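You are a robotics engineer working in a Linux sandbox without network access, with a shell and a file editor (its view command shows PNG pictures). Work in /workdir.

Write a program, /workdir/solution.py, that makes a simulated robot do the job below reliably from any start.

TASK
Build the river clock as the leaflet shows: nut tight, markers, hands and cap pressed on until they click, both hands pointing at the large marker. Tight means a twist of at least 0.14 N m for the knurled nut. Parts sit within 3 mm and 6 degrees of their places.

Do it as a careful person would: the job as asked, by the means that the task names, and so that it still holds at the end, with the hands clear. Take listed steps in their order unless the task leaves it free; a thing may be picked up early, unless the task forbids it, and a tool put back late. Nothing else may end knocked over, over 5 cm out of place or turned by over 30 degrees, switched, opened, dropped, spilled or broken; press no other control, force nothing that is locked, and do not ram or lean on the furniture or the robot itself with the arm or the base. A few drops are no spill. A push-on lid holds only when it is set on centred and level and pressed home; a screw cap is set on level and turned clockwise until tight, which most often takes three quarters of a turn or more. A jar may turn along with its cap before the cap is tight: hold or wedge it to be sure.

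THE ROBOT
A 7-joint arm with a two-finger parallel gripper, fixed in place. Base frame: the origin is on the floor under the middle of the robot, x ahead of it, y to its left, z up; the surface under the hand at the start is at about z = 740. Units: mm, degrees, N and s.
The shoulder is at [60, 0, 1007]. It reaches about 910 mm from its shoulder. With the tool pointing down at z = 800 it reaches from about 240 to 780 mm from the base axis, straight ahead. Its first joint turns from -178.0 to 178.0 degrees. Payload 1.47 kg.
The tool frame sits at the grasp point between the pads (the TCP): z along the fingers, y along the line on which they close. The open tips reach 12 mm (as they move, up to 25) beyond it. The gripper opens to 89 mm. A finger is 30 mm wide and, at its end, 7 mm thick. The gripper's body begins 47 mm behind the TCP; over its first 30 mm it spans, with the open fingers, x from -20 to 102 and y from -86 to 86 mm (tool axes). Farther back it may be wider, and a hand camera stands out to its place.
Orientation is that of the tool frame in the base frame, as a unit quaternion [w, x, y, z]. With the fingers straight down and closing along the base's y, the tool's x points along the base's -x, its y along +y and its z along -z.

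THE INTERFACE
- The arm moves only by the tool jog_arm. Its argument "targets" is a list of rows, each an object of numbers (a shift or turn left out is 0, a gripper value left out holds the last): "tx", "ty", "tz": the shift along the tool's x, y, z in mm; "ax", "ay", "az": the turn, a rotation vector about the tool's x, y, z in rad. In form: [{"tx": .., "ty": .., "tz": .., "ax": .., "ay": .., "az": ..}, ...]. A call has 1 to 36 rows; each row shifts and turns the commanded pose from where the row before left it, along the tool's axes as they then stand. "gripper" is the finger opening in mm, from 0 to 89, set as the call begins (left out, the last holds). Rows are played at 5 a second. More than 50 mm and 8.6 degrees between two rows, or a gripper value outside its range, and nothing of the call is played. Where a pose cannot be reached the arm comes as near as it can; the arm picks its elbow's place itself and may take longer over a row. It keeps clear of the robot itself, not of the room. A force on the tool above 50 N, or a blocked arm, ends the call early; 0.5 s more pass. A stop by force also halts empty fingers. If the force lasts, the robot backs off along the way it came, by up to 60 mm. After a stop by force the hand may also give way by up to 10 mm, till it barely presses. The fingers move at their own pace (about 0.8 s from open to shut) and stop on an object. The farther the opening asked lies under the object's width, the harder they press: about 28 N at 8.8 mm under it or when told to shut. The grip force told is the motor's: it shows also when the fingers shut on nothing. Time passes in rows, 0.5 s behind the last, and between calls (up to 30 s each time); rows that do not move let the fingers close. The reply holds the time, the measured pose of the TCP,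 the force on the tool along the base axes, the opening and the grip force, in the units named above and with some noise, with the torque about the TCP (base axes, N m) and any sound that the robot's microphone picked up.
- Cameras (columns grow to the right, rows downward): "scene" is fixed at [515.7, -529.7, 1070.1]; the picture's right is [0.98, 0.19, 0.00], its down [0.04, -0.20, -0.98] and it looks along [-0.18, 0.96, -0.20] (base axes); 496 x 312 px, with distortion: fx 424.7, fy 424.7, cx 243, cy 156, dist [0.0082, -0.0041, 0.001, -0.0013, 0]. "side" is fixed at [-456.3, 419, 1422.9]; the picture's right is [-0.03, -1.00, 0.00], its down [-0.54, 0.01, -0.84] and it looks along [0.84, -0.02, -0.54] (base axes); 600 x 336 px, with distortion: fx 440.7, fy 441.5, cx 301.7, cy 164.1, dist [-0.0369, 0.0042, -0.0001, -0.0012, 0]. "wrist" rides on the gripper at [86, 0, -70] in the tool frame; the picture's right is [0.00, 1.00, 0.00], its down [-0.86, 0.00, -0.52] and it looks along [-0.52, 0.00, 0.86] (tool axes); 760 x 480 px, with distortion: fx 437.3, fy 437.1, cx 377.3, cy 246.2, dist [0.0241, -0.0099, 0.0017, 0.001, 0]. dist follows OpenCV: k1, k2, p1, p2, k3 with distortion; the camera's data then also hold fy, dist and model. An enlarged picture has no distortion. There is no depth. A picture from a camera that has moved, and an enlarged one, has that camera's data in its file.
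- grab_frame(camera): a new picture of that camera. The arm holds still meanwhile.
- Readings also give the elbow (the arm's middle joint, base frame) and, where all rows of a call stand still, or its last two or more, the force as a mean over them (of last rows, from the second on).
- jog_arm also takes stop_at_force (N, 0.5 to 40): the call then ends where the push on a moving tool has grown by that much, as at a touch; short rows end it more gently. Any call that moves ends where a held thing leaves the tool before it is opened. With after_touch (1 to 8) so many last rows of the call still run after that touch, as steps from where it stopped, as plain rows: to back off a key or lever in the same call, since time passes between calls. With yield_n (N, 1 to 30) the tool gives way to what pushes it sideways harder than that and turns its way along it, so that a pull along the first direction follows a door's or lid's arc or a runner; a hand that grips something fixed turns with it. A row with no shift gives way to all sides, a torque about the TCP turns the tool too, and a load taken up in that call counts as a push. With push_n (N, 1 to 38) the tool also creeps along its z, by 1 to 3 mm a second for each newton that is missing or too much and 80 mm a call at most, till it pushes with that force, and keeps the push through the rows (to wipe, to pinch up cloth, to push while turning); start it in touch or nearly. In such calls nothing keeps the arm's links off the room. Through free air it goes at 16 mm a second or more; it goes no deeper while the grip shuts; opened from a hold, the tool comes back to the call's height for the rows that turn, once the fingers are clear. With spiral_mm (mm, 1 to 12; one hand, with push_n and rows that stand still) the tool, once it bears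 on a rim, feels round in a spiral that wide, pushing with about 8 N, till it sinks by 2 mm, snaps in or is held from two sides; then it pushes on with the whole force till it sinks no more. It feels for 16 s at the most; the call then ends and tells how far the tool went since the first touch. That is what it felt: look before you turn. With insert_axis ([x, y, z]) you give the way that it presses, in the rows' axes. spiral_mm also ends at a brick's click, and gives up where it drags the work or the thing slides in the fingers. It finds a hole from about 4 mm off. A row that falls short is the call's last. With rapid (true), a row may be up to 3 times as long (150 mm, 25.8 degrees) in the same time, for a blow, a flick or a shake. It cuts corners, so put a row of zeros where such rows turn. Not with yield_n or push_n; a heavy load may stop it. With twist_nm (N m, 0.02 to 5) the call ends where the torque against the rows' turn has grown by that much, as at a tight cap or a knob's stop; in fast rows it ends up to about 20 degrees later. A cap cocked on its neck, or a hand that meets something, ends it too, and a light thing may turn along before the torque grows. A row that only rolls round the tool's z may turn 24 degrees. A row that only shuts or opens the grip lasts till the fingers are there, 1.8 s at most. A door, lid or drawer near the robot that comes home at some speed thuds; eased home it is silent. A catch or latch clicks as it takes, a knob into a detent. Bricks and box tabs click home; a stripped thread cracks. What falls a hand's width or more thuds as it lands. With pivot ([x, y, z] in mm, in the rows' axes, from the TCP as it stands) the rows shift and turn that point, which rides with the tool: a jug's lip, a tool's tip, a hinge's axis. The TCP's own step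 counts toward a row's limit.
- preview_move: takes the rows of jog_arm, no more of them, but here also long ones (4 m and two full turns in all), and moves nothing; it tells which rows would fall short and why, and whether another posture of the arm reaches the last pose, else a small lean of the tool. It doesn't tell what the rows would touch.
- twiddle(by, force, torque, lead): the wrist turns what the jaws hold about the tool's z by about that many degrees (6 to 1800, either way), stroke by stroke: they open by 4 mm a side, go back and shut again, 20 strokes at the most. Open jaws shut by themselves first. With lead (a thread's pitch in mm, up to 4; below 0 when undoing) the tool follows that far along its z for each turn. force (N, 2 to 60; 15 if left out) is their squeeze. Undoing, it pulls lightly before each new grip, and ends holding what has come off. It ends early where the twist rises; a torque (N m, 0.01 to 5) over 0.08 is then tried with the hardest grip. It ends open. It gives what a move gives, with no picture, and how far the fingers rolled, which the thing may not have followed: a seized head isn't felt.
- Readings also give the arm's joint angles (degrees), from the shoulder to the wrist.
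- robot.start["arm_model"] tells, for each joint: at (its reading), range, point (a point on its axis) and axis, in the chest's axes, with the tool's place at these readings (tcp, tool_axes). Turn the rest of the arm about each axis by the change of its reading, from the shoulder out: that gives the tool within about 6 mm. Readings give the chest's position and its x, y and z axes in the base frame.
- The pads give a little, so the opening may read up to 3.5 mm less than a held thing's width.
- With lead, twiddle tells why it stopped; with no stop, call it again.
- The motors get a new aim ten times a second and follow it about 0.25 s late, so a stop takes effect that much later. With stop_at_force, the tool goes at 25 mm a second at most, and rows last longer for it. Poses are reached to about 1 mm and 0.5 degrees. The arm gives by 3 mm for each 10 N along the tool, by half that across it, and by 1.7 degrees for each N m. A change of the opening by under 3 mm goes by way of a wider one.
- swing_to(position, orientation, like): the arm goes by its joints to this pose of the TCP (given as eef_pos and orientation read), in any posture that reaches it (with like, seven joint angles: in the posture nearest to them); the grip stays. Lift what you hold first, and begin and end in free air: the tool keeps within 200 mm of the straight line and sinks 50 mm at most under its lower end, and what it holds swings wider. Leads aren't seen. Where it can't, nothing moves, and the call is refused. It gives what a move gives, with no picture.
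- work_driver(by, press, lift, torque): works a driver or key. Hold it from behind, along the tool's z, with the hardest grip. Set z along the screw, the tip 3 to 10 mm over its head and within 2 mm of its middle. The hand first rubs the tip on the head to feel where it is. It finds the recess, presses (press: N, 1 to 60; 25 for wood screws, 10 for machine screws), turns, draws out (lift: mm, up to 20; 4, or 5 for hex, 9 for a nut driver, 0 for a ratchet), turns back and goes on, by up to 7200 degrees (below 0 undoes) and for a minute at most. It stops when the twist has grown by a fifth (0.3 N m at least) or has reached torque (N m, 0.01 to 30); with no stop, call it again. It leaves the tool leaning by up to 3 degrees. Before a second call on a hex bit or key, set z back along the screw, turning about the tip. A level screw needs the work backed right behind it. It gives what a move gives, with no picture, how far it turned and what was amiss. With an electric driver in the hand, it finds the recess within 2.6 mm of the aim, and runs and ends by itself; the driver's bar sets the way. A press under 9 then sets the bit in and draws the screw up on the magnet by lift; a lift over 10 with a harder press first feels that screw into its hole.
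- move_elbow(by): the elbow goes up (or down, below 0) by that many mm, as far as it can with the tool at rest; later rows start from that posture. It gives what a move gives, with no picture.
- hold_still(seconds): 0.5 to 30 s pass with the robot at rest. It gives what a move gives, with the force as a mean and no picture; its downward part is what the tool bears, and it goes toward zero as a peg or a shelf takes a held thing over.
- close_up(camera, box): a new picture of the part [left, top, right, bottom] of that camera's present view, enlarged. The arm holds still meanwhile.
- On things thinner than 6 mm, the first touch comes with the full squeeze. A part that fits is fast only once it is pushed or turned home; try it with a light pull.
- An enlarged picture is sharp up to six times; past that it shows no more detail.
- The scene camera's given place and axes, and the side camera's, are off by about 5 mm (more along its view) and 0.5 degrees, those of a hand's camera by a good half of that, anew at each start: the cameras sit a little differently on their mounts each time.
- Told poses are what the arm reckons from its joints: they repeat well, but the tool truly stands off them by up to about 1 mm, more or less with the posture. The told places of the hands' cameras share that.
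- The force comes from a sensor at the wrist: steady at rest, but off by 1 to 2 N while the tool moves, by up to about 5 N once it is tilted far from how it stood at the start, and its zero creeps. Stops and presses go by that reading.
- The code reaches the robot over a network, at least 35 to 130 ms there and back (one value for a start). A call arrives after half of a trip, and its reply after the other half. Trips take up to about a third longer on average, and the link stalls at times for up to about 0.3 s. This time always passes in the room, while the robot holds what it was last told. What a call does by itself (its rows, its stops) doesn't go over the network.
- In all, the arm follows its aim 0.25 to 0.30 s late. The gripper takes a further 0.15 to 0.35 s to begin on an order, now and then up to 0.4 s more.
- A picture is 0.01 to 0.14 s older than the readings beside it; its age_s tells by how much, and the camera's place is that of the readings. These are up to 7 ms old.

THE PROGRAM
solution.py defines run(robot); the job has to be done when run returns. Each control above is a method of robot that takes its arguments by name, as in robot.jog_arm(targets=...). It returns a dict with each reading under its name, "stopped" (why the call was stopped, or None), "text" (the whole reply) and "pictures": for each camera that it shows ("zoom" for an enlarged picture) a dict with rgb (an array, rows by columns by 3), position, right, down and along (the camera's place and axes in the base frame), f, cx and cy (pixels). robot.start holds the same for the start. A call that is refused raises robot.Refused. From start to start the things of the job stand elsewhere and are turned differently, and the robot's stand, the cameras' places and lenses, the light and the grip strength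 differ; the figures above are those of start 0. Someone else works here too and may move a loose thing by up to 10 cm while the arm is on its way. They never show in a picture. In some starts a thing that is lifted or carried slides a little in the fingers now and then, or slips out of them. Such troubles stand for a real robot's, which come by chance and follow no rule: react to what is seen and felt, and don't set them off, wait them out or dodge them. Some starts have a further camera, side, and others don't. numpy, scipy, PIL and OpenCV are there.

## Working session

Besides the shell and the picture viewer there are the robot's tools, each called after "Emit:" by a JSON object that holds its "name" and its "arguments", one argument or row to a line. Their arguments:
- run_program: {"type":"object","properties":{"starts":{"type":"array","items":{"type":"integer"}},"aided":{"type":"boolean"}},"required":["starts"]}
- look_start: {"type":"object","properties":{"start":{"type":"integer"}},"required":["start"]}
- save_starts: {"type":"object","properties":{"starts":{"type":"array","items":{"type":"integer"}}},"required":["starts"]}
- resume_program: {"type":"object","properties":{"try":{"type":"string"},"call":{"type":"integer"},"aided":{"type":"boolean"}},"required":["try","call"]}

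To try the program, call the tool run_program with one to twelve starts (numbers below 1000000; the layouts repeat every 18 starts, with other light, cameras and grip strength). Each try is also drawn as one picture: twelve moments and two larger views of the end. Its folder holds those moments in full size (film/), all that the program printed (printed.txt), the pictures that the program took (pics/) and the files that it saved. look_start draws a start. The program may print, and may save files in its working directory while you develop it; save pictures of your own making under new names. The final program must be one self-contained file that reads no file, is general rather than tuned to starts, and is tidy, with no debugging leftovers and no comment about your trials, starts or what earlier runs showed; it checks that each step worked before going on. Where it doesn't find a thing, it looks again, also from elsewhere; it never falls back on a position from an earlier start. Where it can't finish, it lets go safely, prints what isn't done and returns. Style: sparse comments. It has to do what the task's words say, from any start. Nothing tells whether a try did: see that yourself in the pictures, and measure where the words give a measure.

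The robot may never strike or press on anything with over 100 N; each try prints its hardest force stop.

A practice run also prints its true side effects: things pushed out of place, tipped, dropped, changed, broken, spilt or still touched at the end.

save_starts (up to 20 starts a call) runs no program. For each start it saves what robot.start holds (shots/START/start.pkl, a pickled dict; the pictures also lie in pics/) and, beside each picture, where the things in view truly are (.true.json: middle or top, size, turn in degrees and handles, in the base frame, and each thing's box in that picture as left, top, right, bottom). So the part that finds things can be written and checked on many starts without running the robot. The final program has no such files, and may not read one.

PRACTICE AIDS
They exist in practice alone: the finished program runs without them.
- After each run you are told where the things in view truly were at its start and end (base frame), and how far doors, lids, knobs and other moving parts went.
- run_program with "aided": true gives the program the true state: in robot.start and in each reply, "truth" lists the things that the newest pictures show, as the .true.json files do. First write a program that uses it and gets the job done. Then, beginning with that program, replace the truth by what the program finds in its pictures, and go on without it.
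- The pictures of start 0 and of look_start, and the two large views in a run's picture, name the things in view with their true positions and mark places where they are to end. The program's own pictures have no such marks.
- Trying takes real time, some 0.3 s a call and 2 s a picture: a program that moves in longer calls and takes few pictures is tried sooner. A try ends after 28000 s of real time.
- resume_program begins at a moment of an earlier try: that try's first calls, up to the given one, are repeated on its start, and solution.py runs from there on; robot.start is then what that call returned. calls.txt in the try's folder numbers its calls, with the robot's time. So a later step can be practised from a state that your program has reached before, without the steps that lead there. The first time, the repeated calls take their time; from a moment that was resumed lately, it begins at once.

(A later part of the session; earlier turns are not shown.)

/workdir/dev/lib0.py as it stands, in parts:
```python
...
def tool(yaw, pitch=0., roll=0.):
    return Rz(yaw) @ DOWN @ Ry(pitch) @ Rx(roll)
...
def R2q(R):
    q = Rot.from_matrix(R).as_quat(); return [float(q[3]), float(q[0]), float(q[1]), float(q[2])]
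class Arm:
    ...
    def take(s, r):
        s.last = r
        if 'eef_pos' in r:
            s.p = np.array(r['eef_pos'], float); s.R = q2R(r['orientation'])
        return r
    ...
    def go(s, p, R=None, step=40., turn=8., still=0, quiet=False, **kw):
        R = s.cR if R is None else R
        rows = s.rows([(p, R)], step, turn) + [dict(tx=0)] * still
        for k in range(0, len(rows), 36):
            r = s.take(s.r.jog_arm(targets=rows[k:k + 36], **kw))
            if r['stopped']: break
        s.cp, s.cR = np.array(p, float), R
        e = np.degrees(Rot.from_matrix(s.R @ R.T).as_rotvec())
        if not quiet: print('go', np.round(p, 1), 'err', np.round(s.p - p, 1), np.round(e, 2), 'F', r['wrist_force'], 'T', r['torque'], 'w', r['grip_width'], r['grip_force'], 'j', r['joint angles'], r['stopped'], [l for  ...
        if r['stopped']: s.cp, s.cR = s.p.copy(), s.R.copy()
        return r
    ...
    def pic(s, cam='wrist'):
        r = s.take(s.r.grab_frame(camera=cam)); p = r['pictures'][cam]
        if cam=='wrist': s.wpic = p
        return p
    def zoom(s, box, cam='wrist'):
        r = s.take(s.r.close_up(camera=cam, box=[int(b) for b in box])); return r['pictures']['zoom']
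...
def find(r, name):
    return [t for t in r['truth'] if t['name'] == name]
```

Emit:
{"name": "run_program", "arguments": {
  "starts": [0]
}}

```text
start 0: the program ran to its end; ended at 28 s after 28 calls; force stops 0; side effects: none; picture: runs/005_start0/film.png
truly, at the start (base frame, mm): clock movement middle [204.0, 421.0, 774.0], turned 88.0 degrees; clock face middle [233.0, 632.0, 771.0], turned -24.0 degrees; washer middle [609.0, 173.0, 767.0], turned -123.0 degrees; large hour marker middle [436.0, 348.0, 748.0], turned -147.0 degrees; small hour marker middle [392.0, 399.0, 760.0], turned 54.0 degrees; small hour marker middle [397.0, 321.0, 748.0], turned -147.0 degrees; small hour marker middle [421.0, 153.0, 748.0], turned 34.0 degrees; knurled nut middle [520.0, 394.0, 744.0], turned -71.0 degrees; hour hand middle [666.0, 359.0, 744.0], turned 59.0 degrees; minute hand middle [587.0, 334.0, 744.0], turned -46.0 degrees; center cap middle [541.0, 357.0, 745.0], turned -52.0 degrees; drilled block middle [541.0, 217.0, 753.0], turned -33.0 degrees
truly, at the end (base frame, mm): clock movement middle [204.0, 421.0, 774.0], turned 88.0 degrees; clock face middle [233.0, 632.0, 771.0], turned -24.0 degrees; washer middle [609.0, 173.0, 767.0], turned -123.0 degrees; large hour marker middle [436.0, 348.0, 748.0], turned -147.0 degrees; small hour marker middle [392.0, 399.0, 760.0], turned 54.0 degrees; small hour marker middle [397.0, 321.0, 748.0], turned -147.0 degrees; small hour marker middle [421.0, 153.0, 748.0], turned 34.0 degrees; knurled nut middle [520.0, 394.0, 744.0], turned -71.0 degrees; hour hand middle [666.0, 359.0, 744.0], turned 59.0 degrees; minute hand middle [587.0, 334.0, 744.0], turned -46.0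 degrees; center cap middle [541.0, 357.0, 745.0], turned -52.0 degrees; drying rest middle [231.0, 627.0, 752.0], turned -36.0 degrees
6.0] None ['mean force: [-0.12, -0.06, 0.09]', "joints allow a turn about the tool's z of: [270.0, -140.0]"]
go [ 430   50 1000] err [ 0.  -0.3 -0.7] [ 0.    0.   -0.02] F [0.0, 0.2, 0.2] T [-0.02, -0.01, -0.01] w 13.9 0.0 j [72.0, -36.0, -52.3, 129.8, -28.6, 76.0, -155.2] None ["joints allow a turn about the tool's z of: [360.0, -50.0]"]
go [ 430.   50. 1000.] err [ 0.  -0.2 -0.7] [ 0.    0.   -0.25] F [0.1, 0.2, 0.2] T [-0.03, 0.01, -0.01] w 88.7 0.1 j [71.9, -36.0, -52.3, 129.8, -28.6, 76.0, -155.0] None ['mean force: [0.14, 0.21, 0.28]', "joints allow a turn about the tool's z of: [360.0, -50.0]"]
go [400.2 492.8 907.6] err [ 0.2 -7.3  2.4] [ 0.35 -0.31 -0.47] F [0.2, 0.2, 1.5] T [0.0, -0.08, 0.0] w 88.7 0.1 j [53.2, 68.9, -30.0, 20.6, 41.8, 120.8, -152.4] None ['out of reach, approached as far as the arm can: row 12 (row 12: the arm is stretched; short by 8.0 mm and 1.0 degrees)', "joints allow a turn about the tool's z of: [330.0, -20.0]"]
go [268.2 644.8 887.6] err [ 117.3 -143.3   18.5] [ 0.55 -0.65 -0.4 ] F [0.0, 0.3, 1.8] T [0.0, -0.13, 0.02] w 88.7 0.1 j [55.1, 68.7, -28.2, 21.6, 40.7, 119.0, -150.6] None ['out of reach, approached as far as the arm can: row 1 (row 1: the arm is stretched; short by 11.0 mm and 0.0 degrees)', "joints allow a turn about the tool's z of: [320.0, -30.0]"]
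go [515.2 372.8 887.6] err [ 15.  -36.2  18.1] [ 0.84 -0.82 -0.34] F [0.0, 0.4, 1.5] T [-0.04, -0.12, 0.03] w 88.7 0.1 j [37.0, 65.8, -20.8, 25.4, 24.3, 119.8, -170.2] None ['out of reach, approached as far as the arm can: row 7 (row 7: the arm is stretched; short by 38.0 mm and 0.0 degrees)', "joints allow a turn about the tool's z of: [350.0, -10.0]"]
go [655.2 352.8 867.6] err [-124.2  -16.5   38.2] [ 0.87 -0.81 -0.23] F [-0.1, 0.7, 1.3] T [-0.06, -0.12, 0.03] w 88.7 0.0 j [36.1, 66.3, -18.0, 24.3, 22.1, 120.0, -169.6] None ['out of reach, approached as far as the arm can: row 1 (row 1: the arm is stretched; short by 35.0 mm and 0.0 degrees)', "joints allow a turn about the tool's z of: [350.0, -10.0]"]
go [576.2 229.8 887.6] err [-125.4  -16.4   34.6] [ 0.8  -1.08 -0.21] F [0.0, 0.6, 2.0] T [-0.04, -0.14, 0.04] w 88.7 0.0 j [30.7, 22.3, -5.0, 94.4, 5.1, 93.0, -175.4] None ["joints allow a turn about the tool's z of: [360.0, 0.0]"]
go [239.2 433.8 887.6] err [-123.7  -15.9   30.8] [ 0.69 -1.1  -0.18] F [0.2, 0.2, 1.8] T [0.03, -0.11, 0.0] w 88.7 0.1 j [53.2, 8.4, 18.0, 116.5, 21.2, 75.8, -137.4] None ["joints allow a turn about the tool's z of: [310.0, -40.0]"]
```

```bash
cd /workdir; cat > dev/viz.py <<'EOF'
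import numpy as np, cv2, pickle
def proj(p, P):
    P = np.asarray(P, float)
    A = np.array([p['right'], p['down'], p['along']], float)
    q = (P - np.array(p['position'])) @ A.T
    x, y = q[..., 0] / q[..., 2], q[..., 1] / q[..., 2]
    if p.get('dist') is not None:
        k1, k2, p1, p2, k3 = p['dist']; r2 = x * x + y * y
        d = 1 + k1 * r2 + k2 * r2 * r2
        x, y = x * d + 2 * p1 * x * y + p2 * (r2 + 2 * x * x), y * d + p1 * (r2 + 2 * y * y) + 2 * p2 * x * y
    return np.stack([p['cx'] + p['f'] * x, p['cy'] + p.get('fy', p['f']) * y], -1)
def rect(p, o, ex, ey, xr, yr, s, grid=10, gain=1.0):
    xs = np.arange(xr[0], xr[1], 1 / s); ys = np.arange(yr[0], yr[1], 1 / s)
    X, Y = np.meshgrid(xs, ys)
    P = np.array(o) + X[..., None] * np.array(ex) + Y[..., None] * np.array(ey)
    uv = proj(p, P).astype(np.float32)
    im = cv2.remap(np.ascontiguousarray(p['rgb'][..., ::-1]), uv[..., 0], uv[..., 1], cv2.INTER_CUBIC)
    if gain != 1: im = (255 * (im / 255.) ** gain).astype(np.uint8)
    if grid:
        ov = im.copy()
        for x in range(int(np.ceil(xr[0] / grid)) * grid, xr[1], grid):
            u = int(round((x - xr[0]) * s)); cv2.line(ov, (u, 0), (u, im.shape[0]), (0, 255, 0), 1); cv2.putText(im, str(x), (u + 1, 10), 0, .35, (255, 255, 0), 1)
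        for y in range(int(np.ceil(yr[0] / grid)) * grid, yr[1], grid):
            v = int(round((y - yr[0]) * s)); cv2.line(ov, (0, v), (im.shape[1], v), (0, 255, 0), 1); cv2.putText(im, str(y), (1, v - 2), 0, .35, (255, 255, 0), 1)
        im = cv2.addWeighted(im, .75, ov, .25, 0)
    return im
def tile(ims, cols):
    h=max(i.shape[0] for i in ims); w=max(i.shape[1] for i in ims)
    rows=(len(ims)+cols-1)//cols
    M=np.zeros((rows*h,cols*w,3),np.uint8)
    for k,i in enumerate(ims):
        M[(k//cols)*h:(k//cols)*h+i.shape[0],(k%cols)*w:(k%cols)*w+i.shape[1]]=i
    return M
EOF
cd dev; python3 - <<'EOF'
from viz import *
D=pickle.load(open('../runs/005_start0/e1.pkl','rb'))
ims=[]
for n in ('g30','g14'):
    p=D[n]; ims.append(rect(p,p['tcp'],p['R'][:,1],p['R'][:,2],(-75,75),(-90,40),4.5,gain=.6))
p=D['gs']; ims.append(rect(p,p['tcp'],-p['R'][:,0],p['R'][:,2],(-120,70),(-130,40),3.5,gain=.6))
p=D['gsb']; ims.append(rect(p,p['tcp'],-p['R'][:,0],p['R'][:,2],(-220,120),(-330,40),1.6,20,gain=.6))
cv2.imwrite('../m1.png',tile(ims,2))
EOF
```

```text
(no output)
```

View /workdir/m1.png

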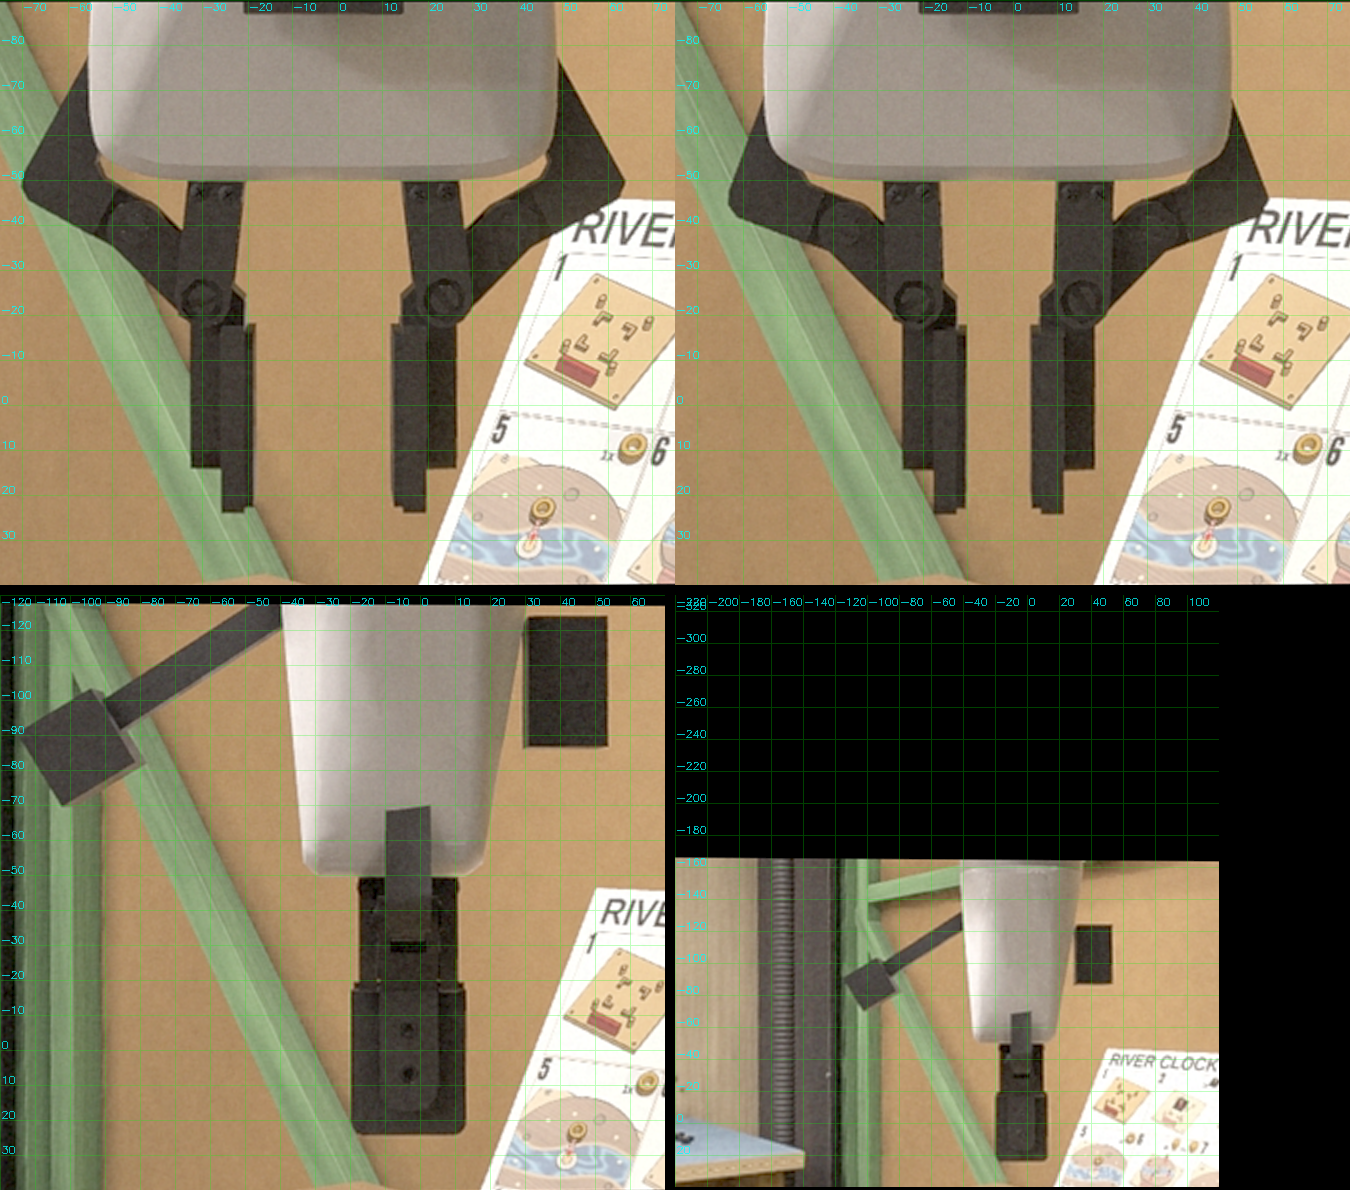

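```bash
cd /workdir
cat >> dev/lib0.py <<'EOF'

class Kin:
    def __init__(s, start):
        m = start['arm_model']
        C = np.array(start['chest axes'], float).T; o = np.array(start['chest position'], float)
        s.at = np.array(m['at'], float); s.lim = np.array(m['range'], float)
        s.pt = np.array(m['point']) @ C.T + o
        s.ax = np.array(m['axis']) @ C.T; s.ax /= np.linalg.norm(s.ax, axis=1)[:, None]
        s.tcp = C @ m['tcp'] + o
        s.R0 = Rot.from_matrix(C @ np.array(m['tool_axes']).T).as_matrix()
        s.K = [np.array([[0, -a[2], a[1]], [a[2], 0, -a[0]], [-a[1], a[0], 0]]) for a in s.ax]
    def fk(s, q):
        R = np.eye(3); t = np.zeros(3); pts = np.zeros((7, 3)); axs = np.zeros((7, 3))
        for i, a in enumerate(np.radians(q - s.at)):
            pts[i] = R @ s.pt[i] + t; axs[i] = R @ s.ax[i]
            Q = np.eye(3) + math.sin(a) * s.K[i] + (1 - math.cos(a)) * s.K[i] @ s.K[i]
            R = R @ Q; t = pts[i] - R @ s.pt[i]
        return R @ s.tcp + t, R @ s.R0, pts, axs
    def ik(s, p, R, q0, rest=None, margin=4., iters=60):
        q = np.array(q0, float); lo, hi = s.lim[:, 0] + margin, s.lim[:, 1] - margin
        for it in range(iters):
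            p1, R1, pts, axs = s.fk(q)
            e = np.r_[(p - p1) / 300, Rot.from_matrix(R @ R1.T).as_rotvec()]
            J = np.vstack([np.cross(axs, p1 - pts).T / 300, axs.T])
            Ji = J.T @ np.linalg.inv(J @ J.T + 1e-4 * np.eye(6))
            d = Ji @ e
            if rest is not None and it < iters - 15:
                d += (np.eye(7) - Ji @ J) @ (np.radians(rest - q) * [0, 0, .5, 0, .1, 0, .1])
            m = np.abs(d).max()
            q = np.clip(q + np.degrees(d * min(1, .4 / max(m, 1e-9))), lo, hi)
            if m < 2e-4: break
        p1, R1, _, _ = s.fk(q)
        return q, np.linalg.norm(p - p1) + 300 * np.linalg.norm(Rot.from_matrix(R @ R1.T).as_rotvec())
def swing(a, p, R, seed=None):
    if not hasattr(a, 'kin'): a.kin = Kin(a.r.start)
    az = math.degrees(math.atan2(p[1], p[0] - 60))
    q, e = a.kin.ik(np.array(p, float), R, [az, 10, 0, 90, 0, 70, 0] if seed is None else seed, np.zeros(7))
    r = a.take(a.r.swing_to(position=[float(v) for v in p], orientation=R2q(R), like=[float(v) for v in q]))
    a.cp, a.cR = np.array(p, float), R
    print('swing', np.round(p, 1), 'ik', np.round(q), round(e, 1), 'got', r['joint angles'], np.round(a.p - p, 1), r['stopped'], 't', r['time'])
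    return r
EOF
cat > dev/e1.py <<'EOF'
def run(robot):
    a = Arm(robot)
    D = {}
    def keep(n, p): D[n] = dict(p, tcp=a.p.copy(), R=a.R.copy())
    R = tool(215, 31.1)
    swing(a, np.array([400, 300, 1200]) - R @ [86, 0, -70], R)
    keep('top', a.pic())
    for n, (x, y), h in (('jig', (365, 480), 260), ('face', (233, 632), 240), ('parts', (480,360), 240), ('hands', (620,340), 220), ('block', (541,217), 240), ('mov', (204,421), 260)):
        R = tool(225, 31.1)
        a.go(np.array([x, y, 752 + h]) - R @ [86, 0, -70], R, still=2)
        p = a.pic(); keep(n, p)
        keep(n+'z', a.zoom([190,120,570,360]))
    pickle.dump(D, open('e1.pkl', 'wb'))
EOF
cat dev/lib0.py dev/e1.py > solution.py
```

```text
(no output)
```

Emit:
{"name": "run_program", "arguments": {
  "starts": [0]
}}

```text
start 0: the program ran to its end; ended at 22 s after 20 calls; force stops 0; side effects: none; picture: runs/006_start0/film.png
truly, at the start (base frame, mm): clock movement middle [204.0, 421.0, 774.0], turned 88.0 degrees; clock face middle [233.0, 632.0, 771.0], turned -24.0 degrees; washer middle [609.0, 173.0, 767.0], turned -123.0 degrees; large hour marker middle [436.0, 348.0, 748.0], turned -147.0 degrees; small hour marker middle [392.0, 399.0, 760.0], turned 54.0 degrees; small hour marker middle [397.0, 321.0, 748.0], turned -147.0 degrees; small hour marker middle [421.0, 153.0, 748.0], turned 34.0 degrees; knurled nut middle [520.0, 394.0, 744.0], turned -71.0 degrees; hour hand middle [666.0, 359.0, 744.0], turned 59.0 degrees; minute hand middle [587.0, 334.0, 744.0], turned -46.0 degrees; center cap middle [541.0, 357.0, 745.0], turned -52.0 degrees; drilled block middle [541.0, 217.0, 753.0], turned -33.0 degrees
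truly, at the end (base frame, mm): clock movement middle [204.0, 421.0, 774.0], turned 88.0 degrees; clock face middle [233.0, 632.0, 771.0], turned -24.0 degrees; washer middle [609.0, 173.0, 767.0], turned -123.0 degrees; large hour marker middle [436.0, 348.0, 748.0], turned -147.0 degrees; small hour marker middle [392.0, 399.0, 760.0], turned 54.0 degrees; small hour marker middle [397.0, 321.0, 748.0], turned -147.0 degrees; small hour marker middle [421.0, 153.0, 748.0], turned 34.0 degrees; knurled nut middle [520.0, 394.0, 744.0], turned -71.0 degrees; hour hand middle [666.0, 359.0, 744.0], turned 59.0 degrees; minute hand middle [587.0, 334.0, 744.0], turned -46.0 degrees; center cap middle [541.0, 357.0, 745.0], turned -52.0 degrees; drying rest middle [231.0, 627.0, 752.0], turned -36.0 degrees; drilled block middle [541.0, 217.0, 753.0], turned -33.0 degrees
swing [ 369.3  278.5 1095.6] ik [ 41. -35.   2. 139.  -4.  45.  10.] 0.0 got [41.2, -35.2, 2.1, 139.2, -4.3, 45.5, 10.6] [ 0.4 -0.6  0.1] None t 3.8
go [338.5 453.5 907.6] err [ 0.2 -0.3 -0.5] [-0.16 -0.11 -0.01] F [-0.3, 0.2, -1.1] T [0.03, -0.11, -0.03] w 88.7 0.0 j [35.7, 3.0, 21.4, 136.0, -34.7, 12.9, 43.7] None ['mean force: [-0.36, 0.75, -1.35]', "joints allow a turn about the tool's z of: [130.0, -220.0]"]
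go [206.5 605.5 887.6] err [0.2 0.4 0.1] [-0.16 -0.11 -0.01] F [-0.4, 0.0, -1.3] T [0.07, -0.13, -0.03] w 88.7 0.1 j [57.4, 23.1, 24.0, 110.5, -53.9, 32.1, 75.4] None ['mean force: [-0.35, 0.55, -1.19]', "joints allow a turn about the tool's z of: [160.0, -260.0]"]
go [453.5 333.5 887.6] err [ 0.   0.3 -0.1] [-0.19 -0.12  0.09] F [-0.4, -0.3, -0.9] T [0.1, -0.1, 0.0] w 88.7 0.2 j [11.2, 2.9, 29.9, 142.7, 9.3, 3.9, -13.5] None ['mean force: [-0.05, -0.1, -0.98]', "joints allow a turn about the tool's z of: [190.0, -220.0]"]
go [593.5 313.5 867.6] err [ 0.  -0.3 -0.4] [-0.16 -0.11 -0.01] F [-0.4, 0.4, -0.9] T [0.01, -0.1, -0.06] w 88.7 0.0 j [6.6, 23.0, 23.6, 120.0, 2.8, 9.1, -21.6] None ['mean force: [0.23, 0.2, -0.98]', "joints allow a turn about the tool's z of: [240.0, -200.0]"]
go [514.5 190.5 887.6] err [ 0.1  0.1 -0.2] [ 0.22 -0.07 -0.04] F [-0.4, 0.2, -1.1] T [0.04, -0.1, -0.04] w 88.7 0.1 j [-38.2, -1.4, 62.1, 141.5, 51.9, 15.2, -68.5] None ['mean force: [-0.89, -0.32, -1.29]', "joints allow a turn about the tool's z of: [240.0, -100.0]"]
go [177.5 394.5 907.6] err [-0.5  0.3  0.2] [ 0.26 -0.17 -0.05] F [-0.4, -0.1, -1.0] T [0.07, -0.12, -0.02] w 88.7 0.1 j [25.2, -33.0, 60.3, 157.5, 27.6, 16.9, 17.5] None ['mean force: [-0.97, 0.28, -0.91]', "joints allow a turn about the tool's z of: [0.0, -240.0]"]
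```

```bash
cd /workdir/dev; python3 - <<'EOF'
from viz import *
D=pickle.load(open('../runs/006_start0/e1.pkl','rb'))
ims=[D[n]['rgb'][...,::-1] for n in ('top','jig','face','partsz','handsz','block')]
cv2.imwrite('../m1.png',tile(ims,2))
EOF
```

```text
(no output)
```

View /workdir/m1.png

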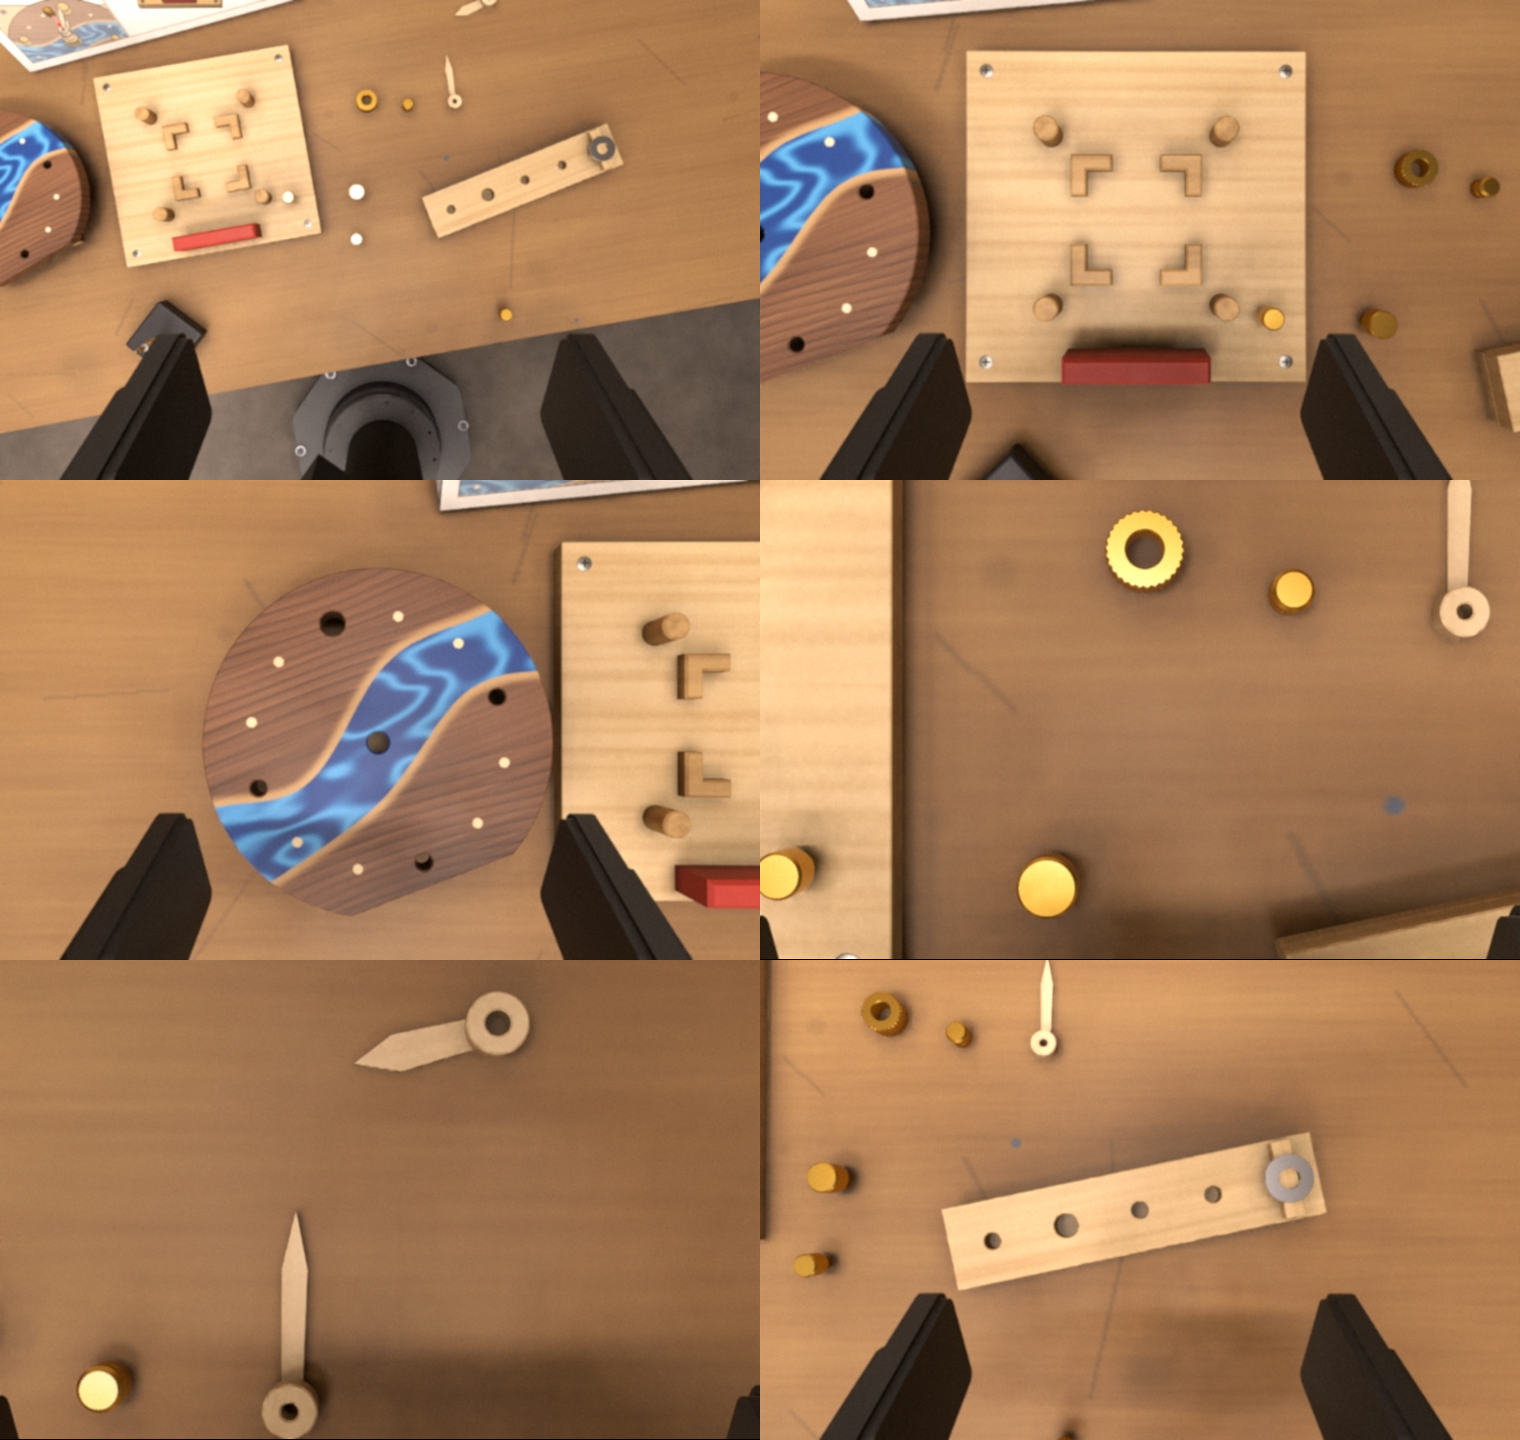

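```bash
cd /workdir/dev; python3 - <<'EOF'
from viz import *
import json
D=pickle.load(open('../runs/006_start0/e1.pkl','rb'))
def unproj(p,uv,z):
    K=np.array([[p['f'],0,p['cx']],[0,p.get('fy',p['f']),p['cy']],[0,0,1]])
    n=cv2.undistortPoints(np.array(uv,float).reshape(-1,1,2),K,np.array(p.get('dist',[0]*5),float)).reshape(-1,2)
    d=n[:,:1]*p['right']+n[:,1:]*p['down']+p['along']
    return p['position']+d*((z-p['position'][2])/d[:,2:])
S=unproj(D['jig'],[[226,70],[526,71],[526,362],[226,362]],752); print(S, np.linalg.norm(S-np.roll(S,1,0),axis=1))
c=S.mean(0); ex=S[1]-S[0]+S[2]-S[3]; ex/=np.linalg.norm(ex); ey=np.cross([0,0,1],ex); print(c,ex,np.degrees(np.arctan2(ex[1],ex[0])))
ims=[]
for z in (758,770,782):
    ims.append(rect(D['jig'],[c[0],c[1],z],ex,-ey,(-105,10),(-105,105),4.5))
def load(f):
    p=json.load(open(f+'.json')); p['rgb']=cv2.imread(f+'.png')[...,::-1]; return p
cv2.imwrite('../m1.png',tile(ims,3))
ims=[]
for f,P,xr,yr,s in (('007',[204,421,740],(-45,45),(-75,10),7),('009',[397,321,740],(-15,15),(-25,8),14),('009',[436,348,740],(-15,15),(-25,8),14),('010',[520,394,740],(-15,15),(-25,8),14),('010',[541,357,740],(-15,15),(-25,8),14),('010',[570,317,740],(-15,45),(-20,8),14),('010',[678,352,740],(-40,15),(-20,8),14)):
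    p=load(f'../runs/003_start0/pics/{f}_zoom')
    d=np.array(P)-p['position']; d[2]=0; d/=np.linalg.norm(d)
    ims.append(rect(p,P,np.cross(d,[0,0,1]),[0,0,-1],xr,yr,s,5))
A=tile(ims[1:5],2); B=tile(ims[5:],2)
M=np.zeros((1330,1700,3),np.uint8); M[:ims[0].shape[0],:ims[0].shape[1]]=ims[0]; M[:A.shape[0],700:700+A.shape[1]]=A; M[930:930+B.shape[0],:B.shape[1]]=B
cv2.imwrite('../m2.png',M)
F=unproj(D['face'],[[378,262],[332,143],[497,217],[423,382],[258,308],[398,136],[458,163],[504,282],[477,343],[358,389],[297,362],[251,242],[278,182]],778)
d=F-F[0]; print(F[0], np.linalg.norm(d,axis=1).round(1), np.degrees(np.arctan2(d[:,1],d[:,0])).round(1))
EOF
```

```text
[[375.90514853 616.1732507  752.        ]
 [500.59499653 490.71287814 752.        ]
 [379.10769989 369.32965289 752.        ]
 [254.18166864 494.41829891 752.        ]] [172.16525155 176.88375639 171.73540874 176.78711109]
[377.4473784  492.65852016 752.        ] [ 0.70578633 -0.70842477  0.        ] -45.10689451327629
[228.45536801 626.46124535 778.        ] [ 0.  62.3 62.  62.3 62.6 62.3 62.1 62.1 62.2 62.5 62.6 62.7 62.5] [   0.    66.1  -24.2 -114.5  155.9   36.     6.1  -54.   -84.3 -144.
 -174.   126.    96.3]
```

View /workdir/m1.png

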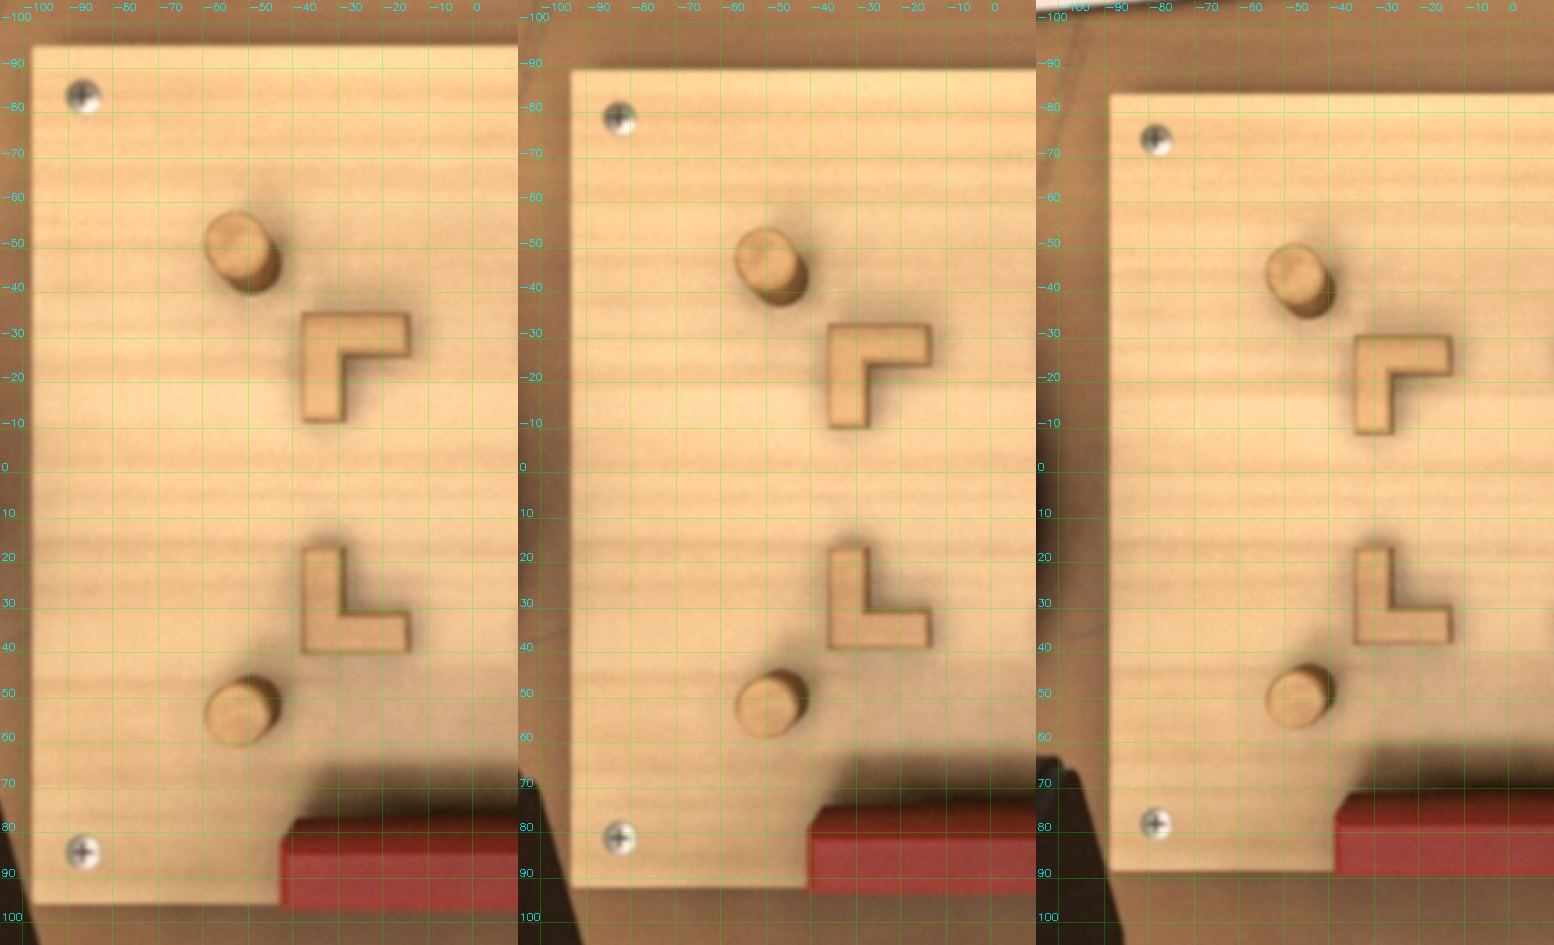

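View /workdir/m2.png

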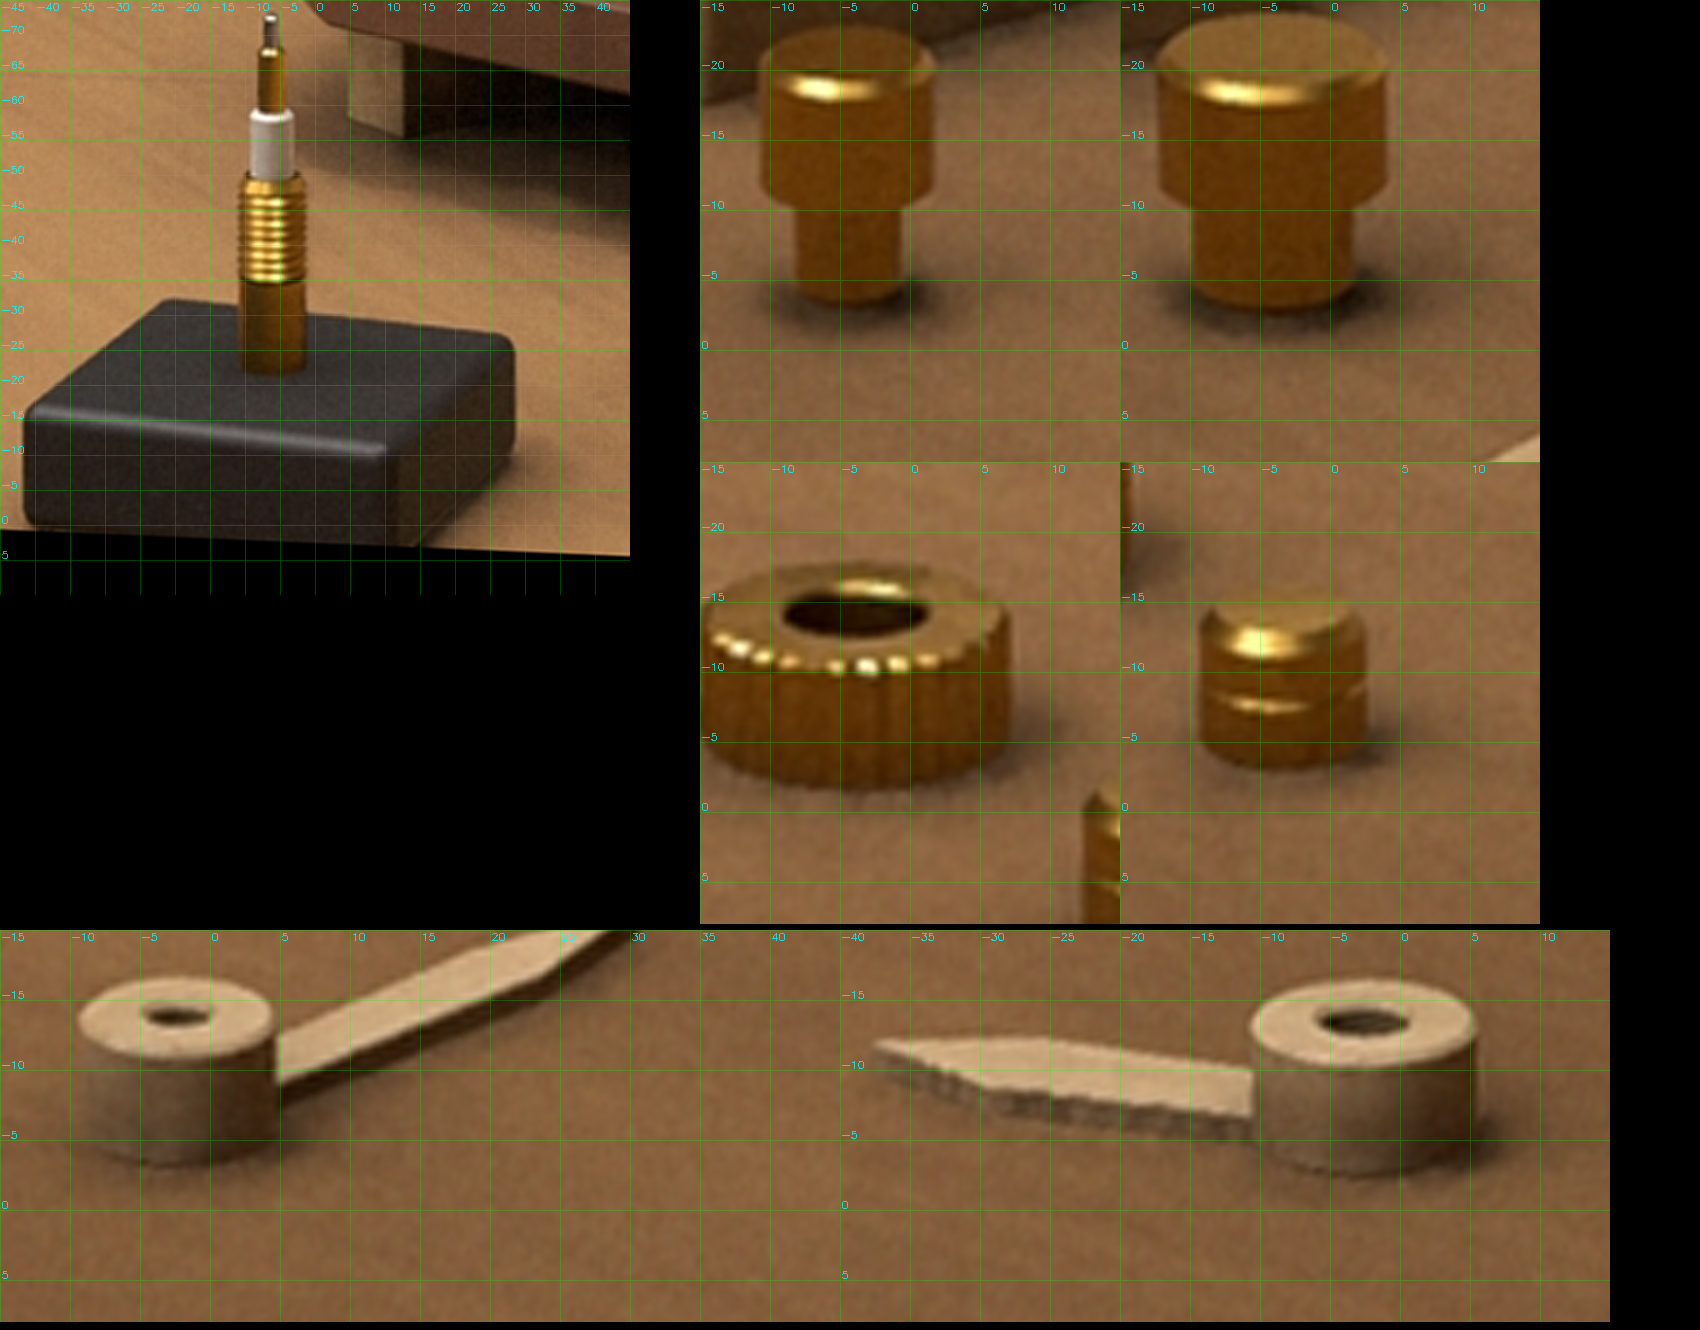

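```bash
cd /workdir
cat > dev/e2.py <<'EOF'
def run(robot):
    a = Arm(robot)
    D = {}; T = {}
    def keep(n, p):
        D[n] = dict(p, tcp=a.p.copy(), R=a.R.copy(), q=a.q, truth=a.last.get('truth'))
    for k, (x, y) in enumerate(((640, 140), (450, 320), (270, 500))):
        R = tool(225, 31.1)
        p = np.array([x, y, 1220]) - R @ [86, 0, -70]
        swing(a, p, R); a.go(p, R, still=2, quiet=True); a.q = a.last['joint angles']
        keep('s%d' % k, a.pic())
    f = find(a.last, 'clock face')[0]
    c = np.array(f['centre']) + [0, 0, 7]
    az = math.degrees(math.atan2(c[1], c[0] - 60))
    for k, (dy, h) in enumerate(((-130, 150), (-65, 150), (0, 150), (65, 150), (130, 150), (0, 90))):
        R = tool(az + 180 + dy)
        p = c + [0, 0, h] - R @ [86 - (h + 70) * .55, 0, 0]
        try: swing(a, p, R)
        except robot.Refused as e: print(e); continue
        a.go(p, R, still=2, quiet=True); a.q = a.last['joint angles']
        keep('f%d' % k, a.pic())
    pickle.dump(D, open('e.pkl', 'wb'))
EOF
cat dev/lib0.py dev/e2.py > solution.py
```

```text
(no output)
```

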